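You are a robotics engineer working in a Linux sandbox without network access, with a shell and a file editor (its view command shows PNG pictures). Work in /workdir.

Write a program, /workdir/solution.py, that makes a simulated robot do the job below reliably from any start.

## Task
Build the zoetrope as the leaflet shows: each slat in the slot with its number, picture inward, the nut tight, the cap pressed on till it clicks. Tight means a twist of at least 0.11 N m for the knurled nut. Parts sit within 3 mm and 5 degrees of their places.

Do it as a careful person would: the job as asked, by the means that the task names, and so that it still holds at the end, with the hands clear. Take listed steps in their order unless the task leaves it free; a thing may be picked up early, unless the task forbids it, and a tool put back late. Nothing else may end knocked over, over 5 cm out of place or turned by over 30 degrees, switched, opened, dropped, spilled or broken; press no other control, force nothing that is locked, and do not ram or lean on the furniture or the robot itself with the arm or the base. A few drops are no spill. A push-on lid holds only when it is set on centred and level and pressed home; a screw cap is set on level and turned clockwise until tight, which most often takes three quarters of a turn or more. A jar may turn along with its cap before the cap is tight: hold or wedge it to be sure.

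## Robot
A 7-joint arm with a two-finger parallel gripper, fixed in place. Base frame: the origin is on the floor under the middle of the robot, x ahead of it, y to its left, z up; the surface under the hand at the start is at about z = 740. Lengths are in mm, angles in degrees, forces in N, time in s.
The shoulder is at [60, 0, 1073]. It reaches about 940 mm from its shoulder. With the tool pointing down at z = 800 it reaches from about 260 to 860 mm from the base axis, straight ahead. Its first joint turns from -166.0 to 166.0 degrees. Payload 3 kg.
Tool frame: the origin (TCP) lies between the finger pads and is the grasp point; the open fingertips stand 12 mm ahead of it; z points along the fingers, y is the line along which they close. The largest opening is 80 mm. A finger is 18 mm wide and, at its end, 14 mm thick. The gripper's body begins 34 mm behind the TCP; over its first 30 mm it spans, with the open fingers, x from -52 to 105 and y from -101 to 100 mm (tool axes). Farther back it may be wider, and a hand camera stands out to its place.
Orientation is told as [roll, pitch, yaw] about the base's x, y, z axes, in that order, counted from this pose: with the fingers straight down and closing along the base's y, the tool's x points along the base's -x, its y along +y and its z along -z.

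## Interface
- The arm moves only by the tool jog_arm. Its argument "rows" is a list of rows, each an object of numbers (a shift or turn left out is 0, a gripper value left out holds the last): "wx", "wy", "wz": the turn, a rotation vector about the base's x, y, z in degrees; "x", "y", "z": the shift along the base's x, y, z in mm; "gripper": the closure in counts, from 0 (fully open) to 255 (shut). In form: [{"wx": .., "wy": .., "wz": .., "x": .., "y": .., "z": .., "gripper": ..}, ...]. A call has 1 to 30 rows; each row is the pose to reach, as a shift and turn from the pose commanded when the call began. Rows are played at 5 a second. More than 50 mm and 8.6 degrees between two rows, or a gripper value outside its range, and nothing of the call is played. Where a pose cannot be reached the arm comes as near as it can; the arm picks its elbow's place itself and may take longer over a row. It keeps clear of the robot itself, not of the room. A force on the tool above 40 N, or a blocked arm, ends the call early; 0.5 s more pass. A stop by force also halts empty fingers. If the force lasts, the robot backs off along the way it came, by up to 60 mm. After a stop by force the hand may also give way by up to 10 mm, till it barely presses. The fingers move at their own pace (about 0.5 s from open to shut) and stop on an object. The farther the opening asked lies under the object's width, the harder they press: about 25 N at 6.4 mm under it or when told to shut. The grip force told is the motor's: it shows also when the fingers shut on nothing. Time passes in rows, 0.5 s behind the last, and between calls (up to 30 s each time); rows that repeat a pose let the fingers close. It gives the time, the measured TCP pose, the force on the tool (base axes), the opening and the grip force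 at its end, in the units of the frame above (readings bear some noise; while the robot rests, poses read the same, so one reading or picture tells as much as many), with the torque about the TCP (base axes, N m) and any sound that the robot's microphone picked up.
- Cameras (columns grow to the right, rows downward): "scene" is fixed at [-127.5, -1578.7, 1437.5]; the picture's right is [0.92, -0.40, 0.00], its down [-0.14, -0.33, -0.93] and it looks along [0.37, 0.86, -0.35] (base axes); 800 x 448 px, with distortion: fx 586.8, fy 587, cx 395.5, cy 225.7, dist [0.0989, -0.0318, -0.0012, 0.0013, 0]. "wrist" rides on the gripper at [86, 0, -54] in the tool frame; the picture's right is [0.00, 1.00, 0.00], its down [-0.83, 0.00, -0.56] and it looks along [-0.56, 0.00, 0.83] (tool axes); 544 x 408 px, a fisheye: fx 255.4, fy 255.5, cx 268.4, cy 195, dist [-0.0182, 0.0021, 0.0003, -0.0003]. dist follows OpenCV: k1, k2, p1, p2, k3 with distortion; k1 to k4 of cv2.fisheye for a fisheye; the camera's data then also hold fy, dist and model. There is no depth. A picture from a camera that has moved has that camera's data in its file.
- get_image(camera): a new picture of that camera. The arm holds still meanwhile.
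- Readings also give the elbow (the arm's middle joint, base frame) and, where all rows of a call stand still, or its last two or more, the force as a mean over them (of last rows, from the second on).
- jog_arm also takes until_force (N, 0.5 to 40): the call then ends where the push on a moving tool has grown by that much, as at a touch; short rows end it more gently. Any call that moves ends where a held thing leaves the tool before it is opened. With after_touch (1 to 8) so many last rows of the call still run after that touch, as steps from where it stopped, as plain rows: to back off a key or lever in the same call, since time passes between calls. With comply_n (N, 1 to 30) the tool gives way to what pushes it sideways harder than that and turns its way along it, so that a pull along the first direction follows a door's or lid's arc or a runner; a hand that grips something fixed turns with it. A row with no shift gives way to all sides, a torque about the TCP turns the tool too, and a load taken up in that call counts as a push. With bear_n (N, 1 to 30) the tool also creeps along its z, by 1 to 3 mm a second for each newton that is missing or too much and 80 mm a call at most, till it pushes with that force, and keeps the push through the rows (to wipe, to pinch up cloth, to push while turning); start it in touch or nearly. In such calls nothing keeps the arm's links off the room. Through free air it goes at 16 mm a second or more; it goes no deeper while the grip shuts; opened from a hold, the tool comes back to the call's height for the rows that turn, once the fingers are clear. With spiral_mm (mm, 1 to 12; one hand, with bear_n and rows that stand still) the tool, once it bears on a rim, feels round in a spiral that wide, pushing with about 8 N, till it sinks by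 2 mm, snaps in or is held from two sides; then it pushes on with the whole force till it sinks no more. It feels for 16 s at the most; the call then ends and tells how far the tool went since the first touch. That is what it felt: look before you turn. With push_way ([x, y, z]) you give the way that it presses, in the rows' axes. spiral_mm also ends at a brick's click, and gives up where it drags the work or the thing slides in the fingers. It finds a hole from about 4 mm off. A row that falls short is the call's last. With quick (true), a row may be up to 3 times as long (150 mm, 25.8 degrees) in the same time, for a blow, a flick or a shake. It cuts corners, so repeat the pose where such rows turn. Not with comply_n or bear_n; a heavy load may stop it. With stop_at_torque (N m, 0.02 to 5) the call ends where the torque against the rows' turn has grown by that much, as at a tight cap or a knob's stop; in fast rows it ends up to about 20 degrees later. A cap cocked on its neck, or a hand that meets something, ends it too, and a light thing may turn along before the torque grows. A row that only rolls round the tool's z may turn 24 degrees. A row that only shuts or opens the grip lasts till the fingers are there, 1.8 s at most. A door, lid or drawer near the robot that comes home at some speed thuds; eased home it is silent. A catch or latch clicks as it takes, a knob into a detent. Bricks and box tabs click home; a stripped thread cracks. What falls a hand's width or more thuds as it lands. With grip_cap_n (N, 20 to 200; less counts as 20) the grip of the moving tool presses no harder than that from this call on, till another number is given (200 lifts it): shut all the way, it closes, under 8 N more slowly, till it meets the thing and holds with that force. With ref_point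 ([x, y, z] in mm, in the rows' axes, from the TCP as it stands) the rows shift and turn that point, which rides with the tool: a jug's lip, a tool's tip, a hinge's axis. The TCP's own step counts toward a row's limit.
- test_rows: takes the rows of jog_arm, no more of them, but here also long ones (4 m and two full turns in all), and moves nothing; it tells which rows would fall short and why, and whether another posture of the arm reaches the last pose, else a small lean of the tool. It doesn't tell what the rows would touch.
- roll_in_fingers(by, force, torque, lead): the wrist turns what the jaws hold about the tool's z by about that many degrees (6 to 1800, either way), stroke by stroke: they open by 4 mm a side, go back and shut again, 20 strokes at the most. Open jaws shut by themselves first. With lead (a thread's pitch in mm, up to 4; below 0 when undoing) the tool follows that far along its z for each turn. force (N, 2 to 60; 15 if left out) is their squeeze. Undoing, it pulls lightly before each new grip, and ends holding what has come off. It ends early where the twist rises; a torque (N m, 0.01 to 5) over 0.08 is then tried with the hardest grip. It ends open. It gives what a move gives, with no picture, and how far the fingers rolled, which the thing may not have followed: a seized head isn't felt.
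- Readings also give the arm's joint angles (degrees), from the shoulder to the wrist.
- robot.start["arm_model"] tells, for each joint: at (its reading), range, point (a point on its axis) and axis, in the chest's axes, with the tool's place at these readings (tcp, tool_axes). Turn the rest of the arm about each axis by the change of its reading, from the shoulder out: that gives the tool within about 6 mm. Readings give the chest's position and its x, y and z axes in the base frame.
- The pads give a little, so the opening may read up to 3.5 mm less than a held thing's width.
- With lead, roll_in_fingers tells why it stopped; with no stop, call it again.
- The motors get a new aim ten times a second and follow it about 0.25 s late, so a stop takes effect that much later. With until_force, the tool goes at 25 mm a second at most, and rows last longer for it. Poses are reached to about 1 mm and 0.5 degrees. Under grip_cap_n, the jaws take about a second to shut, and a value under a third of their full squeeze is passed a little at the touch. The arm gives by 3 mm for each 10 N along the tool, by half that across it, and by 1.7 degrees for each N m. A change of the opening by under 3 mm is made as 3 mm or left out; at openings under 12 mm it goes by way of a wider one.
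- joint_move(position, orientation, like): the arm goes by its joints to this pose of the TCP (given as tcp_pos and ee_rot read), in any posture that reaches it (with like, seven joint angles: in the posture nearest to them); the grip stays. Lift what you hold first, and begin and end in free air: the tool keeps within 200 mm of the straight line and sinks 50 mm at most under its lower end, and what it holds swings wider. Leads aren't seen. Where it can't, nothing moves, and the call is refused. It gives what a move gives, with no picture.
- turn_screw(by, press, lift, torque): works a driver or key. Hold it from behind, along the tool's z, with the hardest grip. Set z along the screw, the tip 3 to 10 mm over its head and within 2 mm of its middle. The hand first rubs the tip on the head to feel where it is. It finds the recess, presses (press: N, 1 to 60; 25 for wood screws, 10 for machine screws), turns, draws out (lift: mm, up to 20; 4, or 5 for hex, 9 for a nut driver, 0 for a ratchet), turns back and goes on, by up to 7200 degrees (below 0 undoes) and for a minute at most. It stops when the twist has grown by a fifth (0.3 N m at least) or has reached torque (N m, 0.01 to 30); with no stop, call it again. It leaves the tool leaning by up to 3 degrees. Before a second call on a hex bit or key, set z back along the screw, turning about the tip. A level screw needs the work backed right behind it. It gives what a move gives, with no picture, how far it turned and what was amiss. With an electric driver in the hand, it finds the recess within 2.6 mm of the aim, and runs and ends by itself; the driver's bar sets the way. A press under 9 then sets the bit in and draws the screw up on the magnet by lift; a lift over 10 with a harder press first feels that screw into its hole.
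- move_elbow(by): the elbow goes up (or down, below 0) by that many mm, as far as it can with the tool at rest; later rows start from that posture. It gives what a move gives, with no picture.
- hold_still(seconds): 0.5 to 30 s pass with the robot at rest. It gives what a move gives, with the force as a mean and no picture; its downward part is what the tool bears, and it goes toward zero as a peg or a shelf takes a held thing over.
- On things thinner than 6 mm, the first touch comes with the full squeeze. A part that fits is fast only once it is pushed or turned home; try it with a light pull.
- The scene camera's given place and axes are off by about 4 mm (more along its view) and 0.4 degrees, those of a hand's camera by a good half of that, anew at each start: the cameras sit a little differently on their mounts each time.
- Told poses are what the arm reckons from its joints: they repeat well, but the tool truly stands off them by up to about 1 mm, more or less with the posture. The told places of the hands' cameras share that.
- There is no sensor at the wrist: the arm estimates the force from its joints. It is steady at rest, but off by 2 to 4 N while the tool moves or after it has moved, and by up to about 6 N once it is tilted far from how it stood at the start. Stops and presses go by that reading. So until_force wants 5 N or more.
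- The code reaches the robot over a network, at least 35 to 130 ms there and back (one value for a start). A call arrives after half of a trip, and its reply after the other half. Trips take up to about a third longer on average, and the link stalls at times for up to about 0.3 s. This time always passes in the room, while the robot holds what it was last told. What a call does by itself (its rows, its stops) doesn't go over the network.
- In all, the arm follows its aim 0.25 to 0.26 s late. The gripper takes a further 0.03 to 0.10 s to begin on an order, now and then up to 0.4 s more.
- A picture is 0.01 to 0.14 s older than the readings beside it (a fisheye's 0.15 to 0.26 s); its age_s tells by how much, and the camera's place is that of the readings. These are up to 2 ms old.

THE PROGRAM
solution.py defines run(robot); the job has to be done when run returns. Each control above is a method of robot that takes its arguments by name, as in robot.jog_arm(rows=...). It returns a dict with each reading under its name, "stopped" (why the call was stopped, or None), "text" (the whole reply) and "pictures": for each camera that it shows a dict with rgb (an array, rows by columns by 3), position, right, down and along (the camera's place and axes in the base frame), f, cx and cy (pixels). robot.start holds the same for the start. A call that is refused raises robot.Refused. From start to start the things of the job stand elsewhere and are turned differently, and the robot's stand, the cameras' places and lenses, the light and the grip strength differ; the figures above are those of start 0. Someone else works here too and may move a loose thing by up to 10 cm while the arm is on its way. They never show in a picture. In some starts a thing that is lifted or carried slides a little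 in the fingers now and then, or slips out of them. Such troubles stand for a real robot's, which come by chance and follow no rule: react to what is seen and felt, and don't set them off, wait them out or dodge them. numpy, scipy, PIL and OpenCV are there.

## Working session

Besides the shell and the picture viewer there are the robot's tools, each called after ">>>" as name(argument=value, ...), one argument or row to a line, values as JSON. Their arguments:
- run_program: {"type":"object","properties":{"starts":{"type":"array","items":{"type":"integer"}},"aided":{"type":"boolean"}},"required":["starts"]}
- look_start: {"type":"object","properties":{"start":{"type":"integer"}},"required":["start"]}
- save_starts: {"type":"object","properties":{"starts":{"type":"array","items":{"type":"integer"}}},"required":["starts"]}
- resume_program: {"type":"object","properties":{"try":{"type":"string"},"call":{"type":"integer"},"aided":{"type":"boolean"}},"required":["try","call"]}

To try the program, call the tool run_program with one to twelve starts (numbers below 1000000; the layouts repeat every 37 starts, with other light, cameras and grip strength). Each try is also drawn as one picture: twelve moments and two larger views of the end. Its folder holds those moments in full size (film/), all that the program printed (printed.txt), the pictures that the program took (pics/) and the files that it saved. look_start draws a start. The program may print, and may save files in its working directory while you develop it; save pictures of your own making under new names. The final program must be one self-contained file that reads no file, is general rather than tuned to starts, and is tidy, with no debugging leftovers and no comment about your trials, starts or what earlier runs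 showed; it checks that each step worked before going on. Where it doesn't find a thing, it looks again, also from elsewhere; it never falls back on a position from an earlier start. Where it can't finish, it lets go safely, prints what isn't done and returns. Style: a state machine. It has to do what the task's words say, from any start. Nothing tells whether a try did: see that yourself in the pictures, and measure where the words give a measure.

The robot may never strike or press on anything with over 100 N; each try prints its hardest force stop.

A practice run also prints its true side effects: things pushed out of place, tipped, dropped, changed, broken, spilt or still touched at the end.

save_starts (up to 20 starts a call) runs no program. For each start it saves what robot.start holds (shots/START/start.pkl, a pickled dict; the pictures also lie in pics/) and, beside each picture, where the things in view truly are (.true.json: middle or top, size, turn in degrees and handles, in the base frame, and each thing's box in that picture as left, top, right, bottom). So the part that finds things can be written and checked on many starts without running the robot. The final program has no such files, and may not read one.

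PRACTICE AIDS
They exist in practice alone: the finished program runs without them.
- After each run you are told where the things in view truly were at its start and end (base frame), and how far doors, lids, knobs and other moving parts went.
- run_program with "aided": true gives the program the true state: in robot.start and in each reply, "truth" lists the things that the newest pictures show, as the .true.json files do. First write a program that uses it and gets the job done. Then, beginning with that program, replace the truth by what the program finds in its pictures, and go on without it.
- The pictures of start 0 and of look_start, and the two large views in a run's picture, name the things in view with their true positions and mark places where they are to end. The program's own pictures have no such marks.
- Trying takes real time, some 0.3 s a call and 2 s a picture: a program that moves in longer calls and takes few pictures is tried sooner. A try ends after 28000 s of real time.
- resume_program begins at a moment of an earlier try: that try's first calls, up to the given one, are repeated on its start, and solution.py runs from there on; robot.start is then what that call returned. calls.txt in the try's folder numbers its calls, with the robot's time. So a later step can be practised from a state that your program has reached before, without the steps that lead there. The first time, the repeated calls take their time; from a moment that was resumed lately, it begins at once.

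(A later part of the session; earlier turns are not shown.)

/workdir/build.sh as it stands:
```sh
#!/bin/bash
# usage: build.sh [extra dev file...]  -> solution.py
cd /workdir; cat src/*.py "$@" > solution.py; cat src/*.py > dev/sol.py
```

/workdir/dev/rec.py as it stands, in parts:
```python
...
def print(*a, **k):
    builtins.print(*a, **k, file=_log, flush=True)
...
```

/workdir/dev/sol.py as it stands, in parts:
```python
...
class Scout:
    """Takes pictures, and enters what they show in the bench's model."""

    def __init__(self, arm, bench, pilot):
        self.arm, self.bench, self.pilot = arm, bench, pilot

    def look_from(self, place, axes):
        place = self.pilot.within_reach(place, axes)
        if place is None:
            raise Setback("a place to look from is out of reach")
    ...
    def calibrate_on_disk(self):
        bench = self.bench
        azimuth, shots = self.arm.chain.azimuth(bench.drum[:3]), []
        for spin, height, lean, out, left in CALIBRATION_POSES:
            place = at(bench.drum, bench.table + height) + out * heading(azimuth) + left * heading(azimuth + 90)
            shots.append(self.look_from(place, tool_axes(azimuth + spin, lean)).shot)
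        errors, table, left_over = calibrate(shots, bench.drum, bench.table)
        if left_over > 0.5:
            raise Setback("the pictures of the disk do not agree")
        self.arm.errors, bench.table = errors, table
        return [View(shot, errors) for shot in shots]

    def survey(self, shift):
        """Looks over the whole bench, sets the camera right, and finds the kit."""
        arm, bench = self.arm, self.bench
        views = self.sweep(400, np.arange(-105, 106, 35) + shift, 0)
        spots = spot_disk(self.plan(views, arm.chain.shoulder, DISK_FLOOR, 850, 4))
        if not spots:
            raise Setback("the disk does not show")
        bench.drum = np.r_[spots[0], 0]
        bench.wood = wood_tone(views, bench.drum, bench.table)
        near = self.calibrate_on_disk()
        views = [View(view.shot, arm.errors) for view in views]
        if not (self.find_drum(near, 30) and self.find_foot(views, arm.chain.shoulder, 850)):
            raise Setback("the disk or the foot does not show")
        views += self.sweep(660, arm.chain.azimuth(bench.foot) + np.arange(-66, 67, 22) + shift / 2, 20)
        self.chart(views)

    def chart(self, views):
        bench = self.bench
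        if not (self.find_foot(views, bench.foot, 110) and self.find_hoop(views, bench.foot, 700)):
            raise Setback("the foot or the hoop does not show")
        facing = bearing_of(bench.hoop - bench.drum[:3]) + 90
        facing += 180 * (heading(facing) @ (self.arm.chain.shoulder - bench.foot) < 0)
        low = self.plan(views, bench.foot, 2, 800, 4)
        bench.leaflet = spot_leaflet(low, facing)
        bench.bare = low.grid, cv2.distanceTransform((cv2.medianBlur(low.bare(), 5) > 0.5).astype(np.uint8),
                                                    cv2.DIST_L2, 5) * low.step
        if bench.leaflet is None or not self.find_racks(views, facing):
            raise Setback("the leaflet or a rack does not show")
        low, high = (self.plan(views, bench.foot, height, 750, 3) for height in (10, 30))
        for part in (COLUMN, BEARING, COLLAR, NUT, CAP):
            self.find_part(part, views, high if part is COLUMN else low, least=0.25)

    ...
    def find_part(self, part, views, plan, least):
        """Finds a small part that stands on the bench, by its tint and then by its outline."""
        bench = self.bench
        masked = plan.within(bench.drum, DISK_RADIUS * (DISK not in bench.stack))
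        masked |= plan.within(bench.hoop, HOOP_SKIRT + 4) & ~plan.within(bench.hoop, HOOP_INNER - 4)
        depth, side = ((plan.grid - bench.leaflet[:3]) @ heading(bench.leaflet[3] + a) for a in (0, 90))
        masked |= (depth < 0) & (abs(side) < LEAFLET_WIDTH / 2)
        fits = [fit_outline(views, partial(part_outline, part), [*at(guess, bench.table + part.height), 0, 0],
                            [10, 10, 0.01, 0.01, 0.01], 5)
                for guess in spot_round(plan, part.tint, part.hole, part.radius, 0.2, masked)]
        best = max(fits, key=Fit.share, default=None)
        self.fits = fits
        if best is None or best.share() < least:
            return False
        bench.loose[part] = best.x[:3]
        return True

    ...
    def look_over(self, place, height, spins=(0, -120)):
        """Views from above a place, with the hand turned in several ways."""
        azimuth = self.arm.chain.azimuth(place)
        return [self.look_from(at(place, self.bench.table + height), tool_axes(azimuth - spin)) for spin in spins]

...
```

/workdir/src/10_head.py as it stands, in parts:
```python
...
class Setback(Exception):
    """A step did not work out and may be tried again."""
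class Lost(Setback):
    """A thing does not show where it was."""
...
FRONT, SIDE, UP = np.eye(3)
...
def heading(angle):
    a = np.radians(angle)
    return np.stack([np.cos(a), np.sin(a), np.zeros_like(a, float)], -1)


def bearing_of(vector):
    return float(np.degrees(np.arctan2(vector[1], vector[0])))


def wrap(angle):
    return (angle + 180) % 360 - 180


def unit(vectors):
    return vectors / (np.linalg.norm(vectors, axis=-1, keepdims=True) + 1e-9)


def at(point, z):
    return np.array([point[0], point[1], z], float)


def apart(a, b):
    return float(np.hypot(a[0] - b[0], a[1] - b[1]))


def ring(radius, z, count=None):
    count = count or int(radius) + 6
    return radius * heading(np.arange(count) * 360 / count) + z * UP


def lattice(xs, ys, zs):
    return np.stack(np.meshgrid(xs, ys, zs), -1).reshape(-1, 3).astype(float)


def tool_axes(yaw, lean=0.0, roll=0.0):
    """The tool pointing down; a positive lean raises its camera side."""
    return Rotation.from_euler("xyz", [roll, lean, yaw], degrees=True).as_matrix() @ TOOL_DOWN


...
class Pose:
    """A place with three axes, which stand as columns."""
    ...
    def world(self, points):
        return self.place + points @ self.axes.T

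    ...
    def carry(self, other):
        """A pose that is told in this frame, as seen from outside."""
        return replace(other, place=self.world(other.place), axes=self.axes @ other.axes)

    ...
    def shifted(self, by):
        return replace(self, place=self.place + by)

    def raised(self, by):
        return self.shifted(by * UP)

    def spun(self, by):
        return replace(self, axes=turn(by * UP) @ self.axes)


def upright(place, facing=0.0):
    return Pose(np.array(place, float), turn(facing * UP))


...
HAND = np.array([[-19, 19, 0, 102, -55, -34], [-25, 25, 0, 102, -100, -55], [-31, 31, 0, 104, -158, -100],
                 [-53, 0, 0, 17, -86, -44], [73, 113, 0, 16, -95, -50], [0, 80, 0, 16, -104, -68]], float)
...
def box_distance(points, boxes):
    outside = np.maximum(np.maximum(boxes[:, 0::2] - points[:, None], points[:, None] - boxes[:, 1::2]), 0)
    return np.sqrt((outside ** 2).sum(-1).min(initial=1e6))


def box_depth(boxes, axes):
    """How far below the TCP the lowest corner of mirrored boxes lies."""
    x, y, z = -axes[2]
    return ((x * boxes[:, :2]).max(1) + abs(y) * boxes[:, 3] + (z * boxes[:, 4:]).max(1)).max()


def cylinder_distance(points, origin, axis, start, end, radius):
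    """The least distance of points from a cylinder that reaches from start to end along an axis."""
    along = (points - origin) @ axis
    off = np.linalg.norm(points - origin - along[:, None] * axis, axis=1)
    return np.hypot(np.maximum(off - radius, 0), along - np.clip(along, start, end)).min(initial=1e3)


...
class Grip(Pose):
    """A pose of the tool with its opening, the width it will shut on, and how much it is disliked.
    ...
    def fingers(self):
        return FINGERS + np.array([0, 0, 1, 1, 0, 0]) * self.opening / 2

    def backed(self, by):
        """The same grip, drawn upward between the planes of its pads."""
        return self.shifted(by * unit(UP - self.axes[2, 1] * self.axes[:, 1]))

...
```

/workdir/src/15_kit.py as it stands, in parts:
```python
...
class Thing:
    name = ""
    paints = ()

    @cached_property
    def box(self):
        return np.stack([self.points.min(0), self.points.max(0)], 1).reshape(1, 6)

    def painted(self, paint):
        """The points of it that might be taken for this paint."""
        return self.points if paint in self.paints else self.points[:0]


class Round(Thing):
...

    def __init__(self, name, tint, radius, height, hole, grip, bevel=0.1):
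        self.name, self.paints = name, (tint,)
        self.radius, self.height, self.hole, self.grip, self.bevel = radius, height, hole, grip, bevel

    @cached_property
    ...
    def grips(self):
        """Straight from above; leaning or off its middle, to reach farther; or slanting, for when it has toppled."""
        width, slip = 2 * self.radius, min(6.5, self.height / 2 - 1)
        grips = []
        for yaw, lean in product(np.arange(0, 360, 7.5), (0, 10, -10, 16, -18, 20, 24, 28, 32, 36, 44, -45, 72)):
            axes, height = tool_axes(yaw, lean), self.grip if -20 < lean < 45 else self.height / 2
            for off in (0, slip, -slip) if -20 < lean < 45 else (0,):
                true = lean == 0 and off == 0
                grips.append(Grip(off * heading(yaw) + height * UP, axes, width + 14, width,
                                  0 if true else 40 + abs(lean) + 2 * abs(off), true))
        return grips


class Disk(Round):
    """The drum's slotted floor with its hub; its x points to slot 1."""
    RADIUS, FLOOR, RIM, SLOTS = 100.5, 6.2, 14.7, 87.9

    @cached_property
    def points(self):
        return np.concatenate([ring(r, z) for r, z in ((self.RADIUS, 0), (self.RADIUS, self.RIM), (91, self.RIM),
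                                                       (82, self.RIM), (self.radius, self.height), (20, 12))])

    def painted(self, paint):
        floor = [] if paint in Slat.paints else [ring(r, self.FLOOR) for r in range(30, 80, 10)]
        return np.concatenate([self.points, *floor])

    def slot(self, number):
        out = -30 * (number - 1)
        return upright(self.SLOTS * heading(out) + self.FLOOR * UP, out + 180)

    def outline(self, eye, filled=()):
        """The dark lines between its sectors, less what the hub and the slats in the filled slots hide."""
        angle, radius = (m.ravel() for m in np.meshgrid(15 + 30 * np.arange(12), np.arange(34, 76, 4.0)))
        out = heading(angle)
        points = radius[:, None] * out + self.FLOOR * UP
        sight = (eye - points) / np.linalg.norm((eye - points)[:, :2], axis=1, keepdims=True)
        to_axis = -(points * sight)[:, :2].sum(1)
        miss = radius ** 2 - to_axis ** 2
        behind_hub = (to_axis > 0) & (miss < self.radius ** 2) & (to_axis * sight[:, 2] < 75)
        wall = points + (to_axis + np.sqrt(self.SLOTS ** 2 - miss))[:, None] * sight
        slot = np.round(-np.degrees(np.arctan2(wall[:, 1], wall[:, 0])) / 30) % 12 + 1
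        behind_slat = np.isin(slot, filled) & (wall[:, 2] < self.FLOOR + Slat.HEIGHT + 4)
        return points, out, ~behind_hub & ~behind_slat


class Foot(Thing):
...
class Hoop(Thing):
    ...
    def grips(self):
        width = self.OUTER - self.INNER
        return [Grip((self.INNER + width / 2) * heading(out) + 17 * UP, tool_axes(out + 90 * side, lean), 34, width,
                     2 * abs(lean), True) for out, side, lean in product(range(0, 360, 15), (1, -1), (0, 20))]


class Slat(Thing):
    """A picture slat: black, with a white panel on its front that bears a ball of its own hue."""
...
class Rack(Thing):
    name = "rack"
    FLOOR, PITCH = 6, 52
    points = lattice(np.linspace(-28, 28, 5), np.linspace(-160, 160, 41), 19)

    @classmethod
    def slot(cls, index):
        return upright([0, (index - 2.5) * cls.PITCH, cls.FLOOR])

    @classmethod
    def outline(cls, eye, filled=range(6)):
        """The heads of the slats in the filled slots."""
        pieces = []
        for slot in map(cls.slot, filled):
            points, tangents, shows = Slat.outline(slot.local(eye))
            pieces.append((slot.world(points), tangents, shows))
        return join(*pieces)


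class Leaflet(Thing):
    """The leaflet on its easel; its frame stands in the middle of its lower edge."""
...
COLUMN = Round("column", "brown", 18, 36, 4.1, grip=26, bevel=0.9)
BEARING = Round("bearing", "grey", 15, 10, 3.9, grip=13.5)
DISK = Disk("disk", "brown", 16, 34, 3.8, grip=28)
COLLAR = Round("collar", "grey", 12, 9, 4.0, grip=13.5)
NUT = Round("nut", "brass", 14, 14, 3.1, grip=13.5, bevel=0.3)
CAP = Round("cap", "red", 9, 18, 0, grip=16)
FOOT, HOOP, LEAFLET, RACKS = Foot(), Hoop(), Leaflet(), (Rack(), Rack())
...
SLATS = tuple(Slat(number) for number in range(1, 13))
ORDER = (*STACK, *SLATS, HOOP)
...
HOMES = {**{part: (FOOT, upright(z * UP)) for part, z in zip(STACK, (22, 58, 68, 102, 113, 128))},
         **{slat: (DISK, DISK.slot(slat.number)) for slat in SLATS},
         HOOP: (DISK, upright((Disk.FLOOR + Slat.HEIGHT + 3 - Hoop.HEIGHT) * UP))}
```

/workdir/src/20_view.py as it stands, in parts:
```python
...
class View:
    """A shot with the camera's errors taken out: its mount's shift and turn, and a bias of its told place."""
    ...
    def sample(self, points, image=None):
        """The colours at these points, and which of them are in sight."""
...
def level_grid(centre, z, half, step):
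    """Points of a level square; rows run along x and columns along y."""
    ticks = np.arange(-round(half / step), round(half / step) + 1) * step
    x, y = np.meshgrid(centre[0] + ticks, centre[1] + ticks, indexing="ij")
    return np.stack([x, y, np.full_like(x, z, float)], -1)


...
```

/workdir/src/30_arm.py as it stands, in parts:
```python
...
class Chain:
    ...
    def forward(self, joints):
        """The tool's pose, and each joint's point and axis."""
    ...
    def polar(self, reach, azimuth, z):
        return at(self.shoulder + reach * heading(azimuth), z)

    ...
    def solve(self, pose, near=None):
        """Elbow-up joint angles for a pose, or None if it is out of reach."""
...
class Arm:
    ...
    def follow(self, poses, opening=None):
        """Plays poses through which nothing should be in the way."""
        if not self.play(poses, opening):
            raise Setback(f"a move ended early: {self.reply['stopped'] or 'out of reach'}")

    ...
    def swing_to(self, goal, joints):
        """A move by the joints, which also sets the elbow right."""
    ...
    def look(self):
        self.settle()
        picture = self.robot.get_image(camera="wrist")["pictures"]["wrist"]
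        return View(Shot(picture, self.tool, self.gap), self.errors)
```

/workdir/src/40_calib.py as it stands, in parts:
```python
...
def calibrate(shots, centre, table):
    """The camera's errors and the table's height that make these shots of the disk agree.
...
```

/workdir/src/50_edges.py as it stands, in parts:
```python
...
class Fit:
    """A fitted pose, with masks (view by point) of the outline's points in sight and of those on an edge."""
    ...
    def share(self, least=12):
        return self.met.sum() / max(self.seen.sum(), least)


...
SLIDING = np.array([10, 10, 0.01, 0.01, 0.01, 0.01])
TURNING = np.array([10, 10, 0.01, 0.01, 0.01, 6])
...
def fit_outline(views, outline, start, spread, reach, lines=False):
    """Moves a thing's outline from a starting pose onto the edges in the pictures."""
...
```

```bash
cd /workdir && python3 - <<'EOF'
import re
s = open('src/10_head.py').read()
s = s.replace('''    def backed(self, by):''', '''    def holding(self, tool):
        """The pose of a thing that the tool holds with this grip, which is told in the thing's frame."""
        axes = tool.axes @ self.axes.T
        return Pose(tool.place - axes @ self.place, axes)

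    def dearer(self, by):
        return replace(self, cost=self.cost + by)

    def backed(self, by):''')
open('src/10_head.py', 'w').write(s)

s = open('src/15_kit.py').read()
s = s.replace('''    def __init__(self, name, tint, radius, height, hole, grip, bevel=0.1):
        self.name, self.paints = name, (tint,)
        self.radius, self.height, self.hole, self.grip, self.bevel = radius, height, hole, grip, bevel
''', '''    def __init__(self, name, tint, radius, height, hole, grip, bevel=0.1, slides=True):
        self.name, self.paints, self.slides = name, (tint,), slides
        self.radius, self.height, self.hole, self.grip, self.bevel = radius, height, hole, grip, bevel
''')
s = s.replace('''            axes, height = tool_axes(yaw, lean), self.grip if -20 < lean < 45 else self.height / 2
            for off in (0, slip, -slip) if -20 < lean < 45 else (0,):
                true = lean == 0 and off == 0
                grips.append(Grip(off * heading(yaw) + height * UP, axes, width + 14, width,
                                  0 if true else 40 + abs(lean) + 2 * abs(off), true))
''', '''            axes, steep = tool_axes(yaw, lean), -20 < lean < 45
            for off in (0, slip, -slip) if steep else (0,):
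                straight = lean == 0 and off == 0
                true = straight or (self.slides and steep)
                grips.append(Grip(off * heading(yaw) + (self.grip if steep else self.height / 2) * UP, axes, width + 14,
                                  width, 15 * (not straight) + 30 * (not true) + abs(lean) + 2 * abs(off), true))
''')
s = s.replace('''    RADIUS, FLOOR, RIM, SLOTS = 100.5, 6.2, 14.7, 87.9
''', '''    RADIUS, FLOOR, RIM, SLOTS = 100.5, 6.2, 14.7, 87.9
''')
s = s.replace('''    def slot(self, number):
        out = -30 * (number - 1)
        return upright(self.SLOTS * heading(out) + self.FLOOR * UP, out + 180)
''', '''    @cached_property
    def slots(self):
        return [upright(self.SLOTS * heading(out) + self.FLOOR * UP, out + 180) for out in range(0, -360, -30)]
''')
s = s.replace('''        slot = np.round(-np.degrees(np.arctan2(wall[:, 1], wall[:, 0])) / 30) % 12 + 1
        behind_slat = np.isin(slot, filled) & (wall[:, 2] < self.FLOOR + Slat.HEIGHT + 4)
''', '''        index = np.round(-np.degrees(np.arctan2(wall[:, 1], wall[:, 0])) / 30) % 12
        behind_slat = np.isin(index, [self.slots.index(slot) for slot in filled])
        behind_slat &= wall[:, 2] < self.FLOOR + Slat.HEIGHT + 4
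''')
s = s.replace('''    FLOOR, PITCH = 6, 52
    points = lattice(np.linspace(-28, 28, 5), np.linspace(-160, 160, 41), 19)

    @classmethod
    def slot(cls, index):
        return upright([0, (index - 2.5) * cls.PITCH, cls.FLOOR])

    @classmethod
    def outline(cls, eye, filled=range(6)):
        """The heads of the slats in the filled slots."""
        pieces = []
        for slot in map(cls.slot, filled):
''', '''    FLOOR, RIM = 6, 19
    points = lattice(np.linspace(-28, 28, 5), np.linspace(-160, 160, 41), RIM)
    slots = [upright(place) for place in lattice(0, np.arange(-130, 131, 52), FLOOR)]

    @staticmethod
    def outline(eye, filled=slots):
        """The heads of the slats in the filled slots."""
        pieces = []
        for slot in filled:
''')
s = s.replace('grip=13.5, bevel=0.3)', 'grip=13.5, bevel=0.3, slides=False)').replace('grip=16)', 'grip=16, slides=False)')
s = s.replace('''**{slat: (DISK, DISK.slot(slat.number)) for slat in SLATS},''', '''**{slat: (DISK, slot) for slat, slot in zip(SLATS, DISK.slots)},''')
open('src/15_kit.py', 'w').write(s)
EOF
cat > src/60_spot.py <<'EOF'
# ---------------------------------------------------------------- spotting things by colour

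# Red over green and green over blue, as logarithms, against the bench's wood.
TINTS = {"wood": (0.0, 0.0), "brown": (0.29, -0.09), "grey": (-0.18, -0.40), "green": (-0.53, -0.26),
         "red": (0.70, -0.28), "brass": (0.07, 0.55)}


def tone_of(colours):
    """Red over green, green over blue, and brightness, all as logarithms."""
    r, g, b = np.moveaxis(np.log(colours + 4), -1, 0)
    return np.stack([r - g, g - b, g], -1)


def wood_tone(views, disk):
    """The tone of the bench round the disk."""
    points = disk.world(np.stack([ring(radius, 0, 72) for radius in (115, 125, 135)]))
    return np.median(np.concatenate([tone_of(c[shown]) for c, shown in (view.sample(points) for view in views)]), 0)


def likeness(tone, tint):
    """How much a tone, told against the bench's wood, looks like a tint and like no other."""
    near = {name: np.exp(-((tone[..., 0] - a) ** 2 + (tone[..., 1] - b) ** 2) / (0.008 + 0.09 * (a * a + b * b)))
            for name, (a, b) in TINTS.items()}
    return near[tint] / (sum(near.values()) + 0.03)


def rainbow(colours):
    """Hue as the angle of a complex number, and saturation as its size."""
    return (colours @ np.exp(2j * np.pi * np.arange(3) / 3)) / (colours.sum(-1) + 20)


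class Plan:
    """What several views show on a level square."""

    def __init__(self, views, centre, half, step, wood=np.zeros(3)):
        self.grid, self.step, self.wood = level_grid(centre, centre[2], half, step), step, wood.astype(np.float32)
        self.layers = []
        for view in views:
            colours, shown = view.sample(self.grid)
            steep = unit(view.origin - self.grid)[..., 2]
            self.layers.append((colours, (shown * np.clip(steep - 0.4, 0, 1) ** 2).astype(np.float32)))

    def mean(self, measure):
        """The views' weighted mean of a measure of colour."""
        return sum(w * measure(c) for c, w in self.layers) / (sum(w for _, w in self.layers) + 0.01)

    def tint(self, name):
        return self.mean(lambda colours: likeness(tone_of(colours) - self.wood, name))

    def darker(self, than):
        return self.mean(lambda colours: np.clip((self.wood[2] - than - np.log(colours.max(-1) + 4)) / 0.4, 0, 1))

    def bare(self):
        """Where some view shows the bench's wood."""
        return np.max([(w > 0) * likeness(tone_of(c) - self.wood, "wood") for c, w in self.layers], 0)

    def within(self, place, radius):
        return np.hypot(self.grid[..., 0] - place[0], self.grid[..., 1] - place[1]) < radius

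    def ring_mean(self, image, inner, outer, twist=0):
        """The mean over a ring round each cell, optionally unwinding a phase that goes round with it."""
        reach = int(outer / self.step)
        x, y = np.mgrid[-reach:reach + 1, -reach:reach + 1] * self.step
        kernel = ((np.hypot(x, y) >= inner) & (np.hypot(x, y) <= outer)).astype(float)
        if twist:
            return fftconvolve(image, kernel * np.exp(1j * twist * np.arctan2(-y, -x)) / kernel.sum(), "same")
        return cv2.filter2D(image.astype(np.float32), -1, kernel / kernel.sum())

    def peaks(self, score, least, spacing, most=4):
        """The cells where a score is best, best first."""
        score, found = score.copy(), []
        while len(found) < most and score.max() > least:
            found.append(np.unravel_index(score.argmax(), score.shape))
            score[self.within(self.grid[found[-1]], spacing)] = least
        return found

    def match(self, layers, facings, least, most):
        """The poses at which a pattern of boxes fits best.

        A layer is an image with its boxes: weight, depth from and to, width from and to.
        """
        reach = int(max(np.abs(boxes)[:, 1:].max() for _, boxes in layers) * 1.1 / self.step)
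        x, y = np.mgrid[-reach:reach + 1, -reach:reach + 1] * self.step
        scores = np.zeros((len(facings), *self.grid.shape[:2]), np.float32)
        for score, (c, s, _) in zip(scores, heading(facings)):
            u, v = c * x + s * y, c * y - s * x
            for image, boxes in layers:
                masks = [(weight, (u >= u0) & (u <= u1) & (v >= v0) & (v <= v1)) for weight, u0, u1, v0, v1 in boxes]
                score += cv2.filter2D(image.astype(np.float32), -1, sum(w * m / m.sum() for w, m in masks))
        return [upright(self.grid[cell], facings[scores.argmax(0)[cell]])
                for cell in self.peaks(scores.max(0), least, 200, most)]


def spot_disk(plan):
    """Places where the disk's ring of hues shows, best first."""
    swirl = plan.ring_mean(plan.mean(rainbow), 28, 78, twist=1)
    return [plan.grid[cell] for cell in plan.peaks(abs(swirl), 0.12, 100, 2)]


def slot_one(views, centre):
    """The heading of slot 1 that fits the hues round the middle of the disk's floor best."""
    angles = np.arange(0, 360, 2.0)
    points = centre + np.arange(36, 76, 6.0)[:, None, None] * heading(angles)
    hues = sum((rainbow(colours) * shown).sum(0) for colours, shown in (view.sample(points) for view in views))
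    sector = np.round((angles[:, None] - angles) / 30).astype(int) % 12
    return angles[(np.exp(-1j * np.radians(Slat.HUES[sector])) @ hues).real.argmax()]


def spot_round(plan, tint, inner, outer, least, masked=False):
    """Places where a ring or disc of this tint stands out from what is round it, best first."""
    alike = plan.tint(tint)
    score = plan.ring_mean(alike, inner, 0.9 * outer) - plan.ring_mean(alike, outer + 6, outer + 18)
    return [plan.grid[cell] for cell in plan.peaks(np.where(masked, 0, score), least, max(outer, 25))]


def spot_racks(plan, facing, filled=Rack.slots):
    """Rows of black slat heads that face roughly this way."""
    boxes = [(1 / len(filled), -3, 3, slot.place[1] - 18, slot.place[1] + 18) for slot in filled]
    boxes += [(-0.5, 14, 26, -150, 150), (-0.5, -26, -14, -150, 150),
              (-0.2, -3, 3, 164, 200), (-0.2, -3, 3, -200, -164)]
    return plan.match([(plan.darker(0.35), boxes)], facing + np.arange(-44, 45, 1.5), 0.15, 4)


def spot_leaflet(plan, facing):
    """The leaflet, by its pale patch with wood round it."""
    bare, half = plan.bare(), Leaflet.WIDTH / 2
    patch = (-50, -2, -half, half)
    round_it = [(1, 2, 24, -half, half), (0.5, -50, 10, half + 4, half + 30), (0.5, -50, 10, -half - 30, -half - 4)]
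    return plan.match([((1 - bare) * plan.tint("grey"), [(1, *patch)]), (bare, [(-1, *patch), *round_it])],
                      facing + np.arange(-44, 45, 2.0), 1.7, 1)


def ball_colour(views, slat):
    """The colour, as by rainbow, of the ball on a slat with this pose; 0 where no view faces it."""
    heights = np.arange(Slat.PANEL_BOTTOM + 4, Slat.PANEL_TOP - 3, 1.5)
    points = slat.world(lattice(Slat.THICK / 2, np.arange(-4, 5, 2), heights).reshape(5, -1, 3))
    total, weight = 0j, 1e-3
    for view in views:
        squareness = unit(view.origin - points[0, 0]) @ slat.axes[:, 0]
        colours, shown = view.sample(points)
        if squareness > 0.2 and shown.all():
            hues = rainbow(colours).mean(0)
            total += squareness ** 2 * hues[np.argsort(abs(hues))[-7:]].mean()
            weight += squareness ** 2
    return total / weight


def hue_error(colour, hue):
    return np.where(abs(colour) < 0.08, 180, abs(wrap(np.angle(colour, deg=True) - hue)))


EOF
cat > src/70_bench.py <<'EOF'
# ---------------------------------------------------------------- what is known of the bench

class Bench:
    """Where everything was seen last: each thing's holder, if it has one, and its pose on that."""

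    def __init__(self):
        self.table = 740.0
        self.wood = np.zeros(3)
        self.free_spots = np.zeros((0, 3))
        self.stands = {}
        self.done = []

    def holder(self, thing):
        return self.stands[thing][0]

    def pose(self, thing):
        holder, pose = self.stands[thing]
        return self.pose(holder).carry(pose) if holder else pose

    def place(self, thing):
        return self.pose(thing).place

    def home(self, thing):
        holder, pose = HOMES[thing]
        return self.pose(holder).carry(pose)

    def filled(self, holder):
        return [pose for on, pose in self.stands.values() if on is holder and pose in holder.slots]

    def enter(self, thing, pose):
        """Notes where a thing was seen; the disk on its spindle also tells where the foot is."""
        if thing is DISK and DISK in self.done:
            self.enter(FOOT, upright(at(pose.place, self.table)))
            self.stands[DISK] = FOOT, HOMES[DISK][1].spun(pose.facing)
        else:
            self.stands[thing] = None, pose

    def mount(self, thing):
        self.stands[thing] = HOMES[thing]
        self.done.append(thing)

    def imagined(self, thing, pose):
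        """The bench as it would be with a thing at another pose."""
        other = copy(self)
        other.stands, other.done = dict(self.stands), list(self.done)
        other.enter(thing, pose)
        return other

    def before(self, thing):
        """The bench as it will be when this thing's turn has come."""
        later = self.imagined(FOOT, self.pose(FOOT))
        for earlier in ORDER[:ORDER.index(thing)]:
            if earlier not in self.done:
                later.mount(earlier)
        return later

    def solids(self, without=()):
        """Points on everything but these things."""
        things = (thing for thing in self.stands if thing not in without)
        return np.concatenate([np.zeros((1, 3)), *(self.pose(thing).world(thing.points) for thing in things)])

    def tallest(self):
        """The height of the highest thing but the leaflet."""
        return max(self.table + Foot.SPINDLE, self.solids((LEAFLET,))[:, 2].max())

    def mark_extent(self):
        """Notes the spots among the kit, where there is surely bench to set something down on."""
        hull = cv2.convexHull(self.solids((LEAFLET,))[:, :2].astype(np.float32))
        spots = level_grid(self.place(FOOT), self.table, 700, 20).reshape(-1, 3)
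        self.free_spots = spots[[cv2.pointPolygonTest(hull, (x, y), True) > 35 for x, y, _ in spots]]


EOF
cat > src/75_pilot.py <<'EOF'
# ---------------------------------------------------------------- moving clear of things

class Pilot:
    """Chooses poses that the arm reaches with room to spare, and takes it there over the top of things.

    Its load is the thing in the hand with the grip on it, told in that thing's frame.
    """

    def __init__(self, arm, bench):
        self.arm, self.chain, self.bench = arm, arm.chain, bench
        self.load = None

    def room(self, grip, solids):
        """The hand's least distance from the bench and these points; the fingers may come nearer."""
        local = grip.local(solids[np.abs(solids - grip.place).max(1) < 220])
        local[:, 1] = abs(local[:, 1])
        return min(box_distance(local, HAND), 3 * box_distance(local, grip.fingers),
                   grip.place[2] - box_depth(HAND, grip.axes) - self.bench.table)

    def link_room(self, joints, solids):
        """The least distance of the wrist and the forearm from these points."""
        tool, points, pivots = self.chain.forward(joints)
        wrist = points[5]
        near = solids[solids[:, 2] > min(wrist[2], tool.place[2] + 100) - 100]
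        return min(cylinder_distance(near, tool.place, tool.axes[:, 2], -290, -105, 45),
                   cylinder_distance(near, wrist, pivots[5], -50, 135, 52),
                   cylinder_distance(near, wrist + 80 * pivots[5], pivots[4], -180, 0, 50),
                   cylinder_distance(near, wrist, pivots[4], -400, -100, 60),
                   wrist[2] - 70 - self.bench.table)

    def reaches(self, poses, solids=np.zeros((1, 3))):
        for pose in poses:
            joints = self.chain.solve(pose)
            if joints is None or self.link_room(joints, solids) < 5:
                return False
        return True

    def choose(self, grips, without=(), rises=(0,), least=4, accept=lambda grip: True):
        """The least disliked grip that has room and is in reach at all these rises; None if there is none."""
        solids, best = self.bench.solids(without), None
        for grip in sorted(grips, key=lambda grip: grip.cost):
            if best and grip.cost >= best.cost:
                break
            way = [grip.backed(rise) for rise in rises]
            if not all(map(self.chain.spans, way)):
                continue
            room = min(self.room(pose, solids) for pose in (*way, way[0].backed(45), way[0].backed(90)))
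            grip = grip.dearer(max(25 - room, 0) ** 2 / 8)
            if room > least and (not best or grip.cost < best.cost) and self.reaches(way, solids) and accept(grip):
                best = grip
        return best

    def within_reach(self, pose):
        """The nearest pose at this height and azimuth that the arm reaches; None if there is none."""
        inward = heading(self.chain.azimuth(pose.place)) * np.sign(550 - apart(pose.place, self.chain.shoulder))
        poses = (pose.shifted(by * inward) for by in range(0, 200, 10))
        return next((pose for pose in poses if self.chain.solve(pose) is not None), None)

    def _climb(self, pose, height):
        """Poses from here up to a height, straight above it as far as the arm's reach allows."""
        way = [pose]
        for z in np.linspace(pose.place[2], height, int(np.ceil((height - pose.place[2]) / 30)) + 1)[1:]:
            way.append(self.within_reach(way[-1].raised(z - way[-1].place[2])))
            if way[-1] is None:
                return None
        return way

    def _drop(self, tool):
        """How far the fingers or the load hang below the TCP."""
        if not self.load:
            return 14.0
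        thing, grip = self.load
        return max(14.0, tool.place[2] - grip.holding(tool).world(thing.points)[:, 2].min())

    def _swing_is_clear(self, start, end, solids):
        for joints in np.linspace(start, end, int(np.abs(end - start).max() / 4) + 2):
            tool = self.chain.forward(joints)[0]
            room = min(self.room(Grip(tool.place, tool.axes), solids), self.link_room(joints, solids))
            if self.load:
                thing, grip = self.load
                room = min(room, box_distance(grip.holding(tool).local(solids), thing.box))
            if room < 12:
                return False
        return True

    def _route(self, goal):
        """The way up, the joints to swing through and the way down."""
        arm, solids = self.arm, self.bench.solids()
        solids = solids[solids[:, 2] > self.bench.table + 60]
        lowest = max(self.bench.tallest() + max(map(self._drop, (arm.aim, goal))) + 16, arm.aim.place[2], goal.place[2])
        for height, via in product(np.arange(lowest, max(1100, lowest + 50), 40), (False, True)):
            up, down = self._climb(arm.aim, height), self._climb(goal, height)
            end = self.chain.solve(down[-1]) if up and down else None
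            if end is None:
                continue
            start = self.chain.solve(up[-1], arm.joints)
            stops = [arm.joints if start is None else start, end]
            if via:
                middle = (stops[0] + end) / 2
                stops.insert(1, np.r_[middle[0], -15, 0, 130, 0, 60, middle[6]])
            if all(self._swing_is_clear(a, b, solids) for a, b in zip(stops, stops[1:])):
                return up, stops, down[::-1]
        raise Setback("there is no clear way to the next pose")

    def travel(self, goal, on_arrival=None):
        """Goes up, swings across and comes down to a grip; empty fingers take its opening on the way."""
        arm = self.arm
        up, stops, down = self._route(goal)
        arm.follow(up[1:])
        if not self.load and abs(arm.gap - goal.opening) > 3:
            arm.fingers(goal.opening, 1)
        legs = [joints for a, b in zip(stops, stops[1:])
                for joints in np.linspace(a, b, int(abs(b[0] - a[0]) / 60) + 2)[1:]]
        for joints in legs[:-1]:
            arm.swing_to(self.chain.forward(joints)[0], joints)
        arm.swing_to(down[0], legs[-1])
        arm.follow(down[1:])


EOF
sed -i 's/def travel(self, goal, on_arrival=None):/def travel(self, goal):/' src/75_pilot.py
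cat > src/78_scout.py <<'EOF'
# ---------------------------------------------------------------- looking for things

# Turn from the azimuth, height above the bench, lean, and shift outward and to the left.
CALIBRATION_POSES = [(-90, 250, 0, 0, 0), (-90, 165, 0, 30, -30), (0, 165, 0, 0, 50), (0, 190, 25, 75, -40),
                     (90, 165, 0, -30, -30), (90, 250, 0, 0, 60), (180, 165, 0, 0, 0), (90, 190, 22, 0, 60)]


class Scout:
    """Takes pictures, and enters what they show in the bench's model."""

    def __init__(self, arm, bench, pilot):
        self.arm, self.bench, self.pilot = arm, bench, pilot

    def look_from(self, poses):
        """Views from these poses or from as near as the arm gets; those that it cannot get to are left out."""
        views = []
        for pose in filter(None, map(self.pilot.within_reach, poses)):
            with suppress(Setback):
                self.pilot.travel(Grip(pose.place, pose.axes))
                views.append(self.arm.look())
        if not views:
            raise Setback("there is no place to look from")
        return views

    def look_over(self, place, height, spins):
        """Views from above a place, with the hand turned in several ways."""
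        azimuth = self.arm.chain.azimuth(place)
        return self.look_from(Pose(at(place, self.bench.table + height), tool_axes(azimuth + spin)) for spin in spins)

    def sweep(self, reach, azimuths, lean):
        azimuths = np.unique(np.clip(azimuths, -105, 105))
        if abs(azimuths[-1] - self.arm.joints[0]) < abs(azimuths[0] - self.arm.joints[0]):
            azimuths = azimuths[::-1]
        return self.look_from(Pose(self.arm.chain.polar(reach, azimuth, self.bench.table + 320),
                                   tool_axes(azimuth, lean)) for azimuth in azimuths)

    def plan(self, views, centre, height, half, step):
        return Plan(views, at(centre, self.bench.table + height), half, step, self.bench.wood)

    def calibrate_on_disk(self):
        bench, disk = self.bench, self.bench.place(DISK)
        frame = upright(disk, self.arm.chain.azimuth(disk))
        views = self.look_from(frame.carry(Pose(np.array([out, left, height]), tool_axes(spin, lean)))
                               for spin, height, lean, out, left in CALIBRATION_POSES)
        errors, table, left_over = calibrate([view.shot for view in views], disk, bench.table)
        if left_over > 0.5:
            raise Setback("the pictures of the disk do not agree")
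        self.arm.errors, bench.table = errors, table
        return [View(view.shot, errors) for view in views]

    def survey(self, shift):
        """Looks over the whole bench, sets the camera right, and finds the kit."""
        arm, bench = self.arm, self.bench
        views = self.sweep(400, np.arange(-105, 106, 35) + shift, 0)
        spots = spot_disk(self.plan(views, arm.chain.shoulder, Disk.FLOOR, 850, 4))
        if not spots:
            raise Setback("the disk does not show")
        bench.enter(DISK, upright(at(spots[0], bench.table)))
        bench.wood = wood_tone(views, bench.pose(DISK))
        near = self.calibrate_on_disk()
        views = [View(view.shot, arm.errors) for view in views]
        if not (self.find_disk(near, spots[0], 30) and self.find_foot(views, arm.chain.shoulder, 850)):
            raise Setback("the disk or the foot does not show")
        self.chart(views + self.sweep(660, arm.chain.azimuth(bench.place(FOOT)) + np.arange(-66, 67, 22) + shift / 2, 20))

    def chart(self, views):
        bench, foot = self.bench, self.bench.place(FOOT)
        if not (self.find_foot(views, foot, 110) and self.find_hoop(views, foot, 700)):
            raise Setback("the foot or the hoop does not show")
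        facing = bearing_of(bench.place(HOOP) - bench.place(DISK)) + 90
        facing += 180 * (heading(facing) @ (self.arm.chain.shoulder - foot) < 0)
        leaflets = spot_leaflet(self.plan(views, foot, 0, 800, 4), facing)
        if not leaflets or not self.find_racks(views, facing):
            raise Setback("the leaflet or a rack does not show")
        bench.enter(LEAFLET, leaflets[0])
        low, high = (self.plan(views, foot, height, 750, 3) for height in (10, 30))
        for part in (COLUMN, BEARING, COLLAR, NUT, CAP):
            self.pick_out(part, views, high if part is COLUMN else low, 0.25)
        bench.mark_extent()

    def accept(self, thing, fits, least, points=12):
        """Enters the best of some fits, if enough of its outline lies on edges."""
        best = max(fits, key=lambda fit: fit.share(points), default=None)
        if best is None or best.share(points) < least:
            return False
        self.bench.enter(thing, upright(best.pose.place, best.pose.facing))
        return True

    def find_disk(self, views, centre, half):
        bench = self.bench
        floor = at(centre, (bench.home(DISK).place[2] if DISK in bench.done else bench.table) + Disk.FLOOR)
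        for guess in [floor] + spot_disk(Plan(views, floor, half + 80, 2.0)):
            fit = fit_outline(views, partial(DISK.outline, filled=bench.filled(DISK)),
                              upright(guess - Disk.FLOOR * UP, slot_one(views, guess)), TURNING, 7, lines=True)
            hues_agree = abs(wrap(fit.pose.facing - slot_one(views, fit.pose.world(Disk.FLOOR * UP)))) < 10
            if hues_agree and self.accept(DISK, [fit], 0.6, 30):
                return True
        return False

    def fit_standing(self, thing, views, guesses, reach):
        return [fit_outline(views, thing.outline, upright(at(guess, self.bench.table)), SLIDING, reach)
                for guess in guesses]

    def find_foot(self, views, centre, half):
        guesses = spot_round(self.plan(views, centre, Foot.EDGE, half + Foot.RADIUS, 3), "green", 0, Foot.RADIUS, 0.4)
        return self.accept(FOOT, self.fit_standing(FOOT, views, guesses, 7), 0.4, 30)

    def find_hoop(self, views, centre, half):
        plan = self.plan(views, centre, Hoop.HEIGHT, half + Hoop.SKIRT, 3)
        guesses = spot_round(plan, "red", Hoop.INNER, Hoop.SKIRT + 8, 0.3)
        return self.accept(HOOP, self.fit_standing(HOOP, views, guesses, 7), 0.3, 40)

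    def fit_racks(self, views, centre, half, facing, filled):
        plan = self.plan(views, centre, Rack.FLOOR + Slat.HEIGHT - 5, half + 220, 3)
        return [fit_outline(views, partial(Rack.outline, filled=filled), guess.raised(self.bench.table - guess.place[2]),
                            TURNING / 1.5, 5) for guess in spot_racks(plan, facing, filled)]

    def find_racks(self, views, facing):
        """Finds both full racks, and numbers their slats by the hues of the balls."""
        bench = self.bench
        fits = sorted(self.fit_racks(views, bench.place(FOOT), 380, facing, Rack.slots), key=Fit.share)[-2:]
        colours = np.array([ball_colour(views, fit.pose.carry(slot)) for fit in fits for slot in Rack.slots])
        errors = hue_error(colours[:, None], Slat.HUES)
        slots, numbers = linear_sum_assignment(errors ** 2)
        if len(fits) < 2 or errors[slots, numbers].max() > 25:
            return False
        for rack, fit in zip(RACKS, fits):
            self.accept(rack, [fit], 0)
        for stand, number in zip(product(RACKS, Rack.slots), numbers):
            bench.stands[SLATS[number]] = stand
        return True

    def pick_out(self, part, views, plan, least):
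        """Finds a small part that stands on the bench, by its tint and then by its outline."""
        bench = self.bench
        depth, side, _ = np.moveaxis(bench.pose(LEAFLET).local(plan.grid), -1, 0)
        masked = (depth < 0) & (abs(side) < Leaflet.WIDTH / 2)
        masked |= plan.within(bench.place(DISK), Disk.RADIUS * (DISK not in bench.done))
        masked |= plan.within(bench.place(HOOP), Hoop.SKIRT + 4) & ~plan.within(bench.place(HOOP), Hoop.INNER - 4)
        guesses = spot_round(plan, part.paints[0], part.hole, part.radius, 0.2, masked)
        return self.accept(part, self.fit_standing(part, views, guesses, 5), least)

    def find(self, thing, views, centre, half):
        """Finds a thing that stands by itself, within this distance of a place."""
        if thing in RACKS:
            fits = self.fit_racks(views, centre, half, self.bench.pose(thing).facing, self.bench.filled(thing))
            return self.accept(thing, [fit for fit in fits if self.holds_its_slats(thing, views, fit.pose)], 0.4)
        finder = {DISK: self.find_disk, FOOT: self.find_foot, HOOP: self.find_hoop}.get(thing)
        if finder:
            return finder(views, centre, half)
        far = half > 60
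        plan = self.plan(views, centre, thing.height - 4, half + 2 * thing.radius, 3 if far else 1.5)
        return self.pick_out(thing, views, plan, 0.35 if far else 0.5)

    def holds_its_slats(self, rack, views, pose):
        errors = [hue_error(ball_colour(views, pose.carry(slot)), slat.hue)
                  for slat, (holder, slot) in self.bench.stands.items() if holder is rack]
        return np.median(errors) < 25

    def check(self, thing, view, half=30):
        """Measures a thing anew from close by."""
        if not self.find(thing, [view], self.bench.place(thing), half):
            raise Lost(thing)

    def check_spindle(self, view):
        self.check(DISK if DISK in self.bench.done else FOOT, view, 20)

    def check_slat(self, slat, view):
        """Measures a slat in its rack anew, and tells its pose."""
        bench = self.bench
        rack, slot = bench.stands[slat]
        row = fit_outline([view], partial(Rack.outline, filled=bench.filled(rack)), bench.pose(rack),
                          TURNING * [0.5, 0.5, 1, 1, 1, 0.15], 7)
        own = fit_outline([view], Slat.outline, row.pose.carry(slot), np.array([0.5, 0.5, 0.01, 0.01, 2, 0.3]), 4)
        if own.share() < 0.5 or hue_error(ball_colour([view], own.pose), slat.hue) > 25:
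            raise Lost(slat)
        self.accept(rack, [row], 0)
        return upright(own.pose.place, own.pose.facing)

    def is_home(self, part, views):
        """Whether a part shows at its place on the spindle."""
        home = self.bench.home(part)
        fit = fit_outline(views, part.outline, home, SLIDING / 4, 3)
        return fit.share() > 0.5 and apart(fit.pose.place, home.place) < 2.5


EOF
./build.sh && python3 -c "
import sys; sys.path.insert(0,'dev'); import sol; print(len(sol.COLUMN.grips), sol.Rack.slots[0])"; cat dev/t9.py dev/t10.py | head -70
```

```text
from off import *
for s in map(int, sys.argv[1:]) if len(sys.argv)>1 else range(37):
    vs, t = surv(s); t0 = time.time()
    job = Job(FakeRobot(s)); b = job.bench; b.table = t
    d=np.array(true(s,'disk')[0]['centre']); b.drum = np.r_[at(d, t+6.2), 0]; b.wood = wood_tone(vs, d, t); b.foot = at(true(s,'foot')[0]['centre'], t+8.3)
    job.scout.find_drum(vs, 30)
    try: job.scout.chart(vs)
    except Setback as e: print(s, e); continue
    pickle.dump(b, open('/workdir/data/%d/bench.pkl' % s, 'wb'))
    print(s, [p.name for p in b.loose], '%.1f' % (time.time() - t0))
from off import *
for s in map(int, sys.argv[1:]) if len(sys.argv)>1 else range(37):
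    f='/workdir/data/%d/bench.pkl' % s
    if not os.path.exists(f): continue
    job = Job(FakeRobot(s)); b = load(f); job.bench = job.pilot.bench = job.scout.bench = b; pl = job.pilot; t0=time.time()
    b.loose = {next(q for q in PARTS if q.name == p.name): v for p, v in b.loose.items()}
    line = '%d' % s
    for part in PARTS:
        p = b.drum[:3] if part is DISK else b.loose[part]
        g = pl.choose(list(part_grips(part, p, b.table)), part, (0, 45))
        if g is None: line += ' %s NONE r%d' % (part.name, apart(p, (60,0)))
        elif not is_upright(g.axes) or pl.room(g, b.solids(part)) < 12: line += ' %s l%d c%d r%d' % (part.name, round(np.degrees(np.arccos(-g.axes[2,2]))), pl.room(g, b.solids(part)), apart(p, (60,0)))
        b.stack.append(part); b.loose.pop(part, None)
        if part is DISK: b.drum[:3] = at(b.foot, b.stack_level(DISK) + DISK_FLOOR)
    gains = [job.easy_slats(a) for a in range(0, 360, 15)]; b.drum[3] += 15 * np.argmax(gains)
    line += ' | first %d' % max(gains)
    for n in range(1, 13):
        st = job.slat_styles(n)
        rack, i = b.rack_of(n)
        if not st: line += ' s%d NONE r%d' % (n, apart(rack.slot(i), (60, 0)))
        elif st[0][1]: line += ' s%d%s' % (n, st[0])
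        if st and not job.slat_style(n, st, b.slot(n)):
            by = max(range(-165, 166, 15), key=lambda by: job.easy_slats(by) - abs(by) / 100); line += ' turn%d@%d' % (by, n); b.drum[3] += by
        rack.numbers[i] = 0; b.seated.add(n)
    line += ' | nopinch %s' % [n for n in range(1, 13) if not pl.choose(list(pinch_grips(b.slot(n))), n, (0, 30))]
    print(line, '%.0fs' % (time.time() - t0), flush=True)Traceback (most recent call last):
  File "<string>", line 2, in <module>
    import sys; sys.path.insert(0,'dev'); import sol; print(len(sol.COLUMN.grips), sol.Rack.slots[0])
                                          ^^^^^^^^^^
  File "/workdir/dev/sol.py", line 353, in <module>
    class Slat(Thing):
    ...<49 lines>...
                    for yaw, lean, cost in ((0, 24, 0), (180, -22, 10))]
  File "/workdir/dev/sol.py", line 359, in Slat
    skin = join(patches(lattice(THICK / 2, [-18, -6, 6, 18], [2, 9]), FRONT, 500),
                patches(lattice(THICK / 2, [-16, 0, 16], [17, 28, 40, 52, 62]), FRONT, 2000, paint=1),
    ...<2 lines>...
                *(patches(lattice(0, side * WIDTH / 2, [3, 33, 63, 93]), side * SIDE, 480) for side in (1, -1)),
                patches(lattice(0, [-17, 17], HEIGHT), UP, 200), patches(lattice(0, [-17, 17], 0), -UP, 200))
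  File "/workdir/dev/sol.py", line 363, in <genexpr>
    *(patches(lattice(0, side * WIDTH / 2, [3, 33, 63, 93]), side * SIDE, 480) for side in (1, -1)),
                                ^^^^^
NameError: name 'WIDTH' is not defined
```

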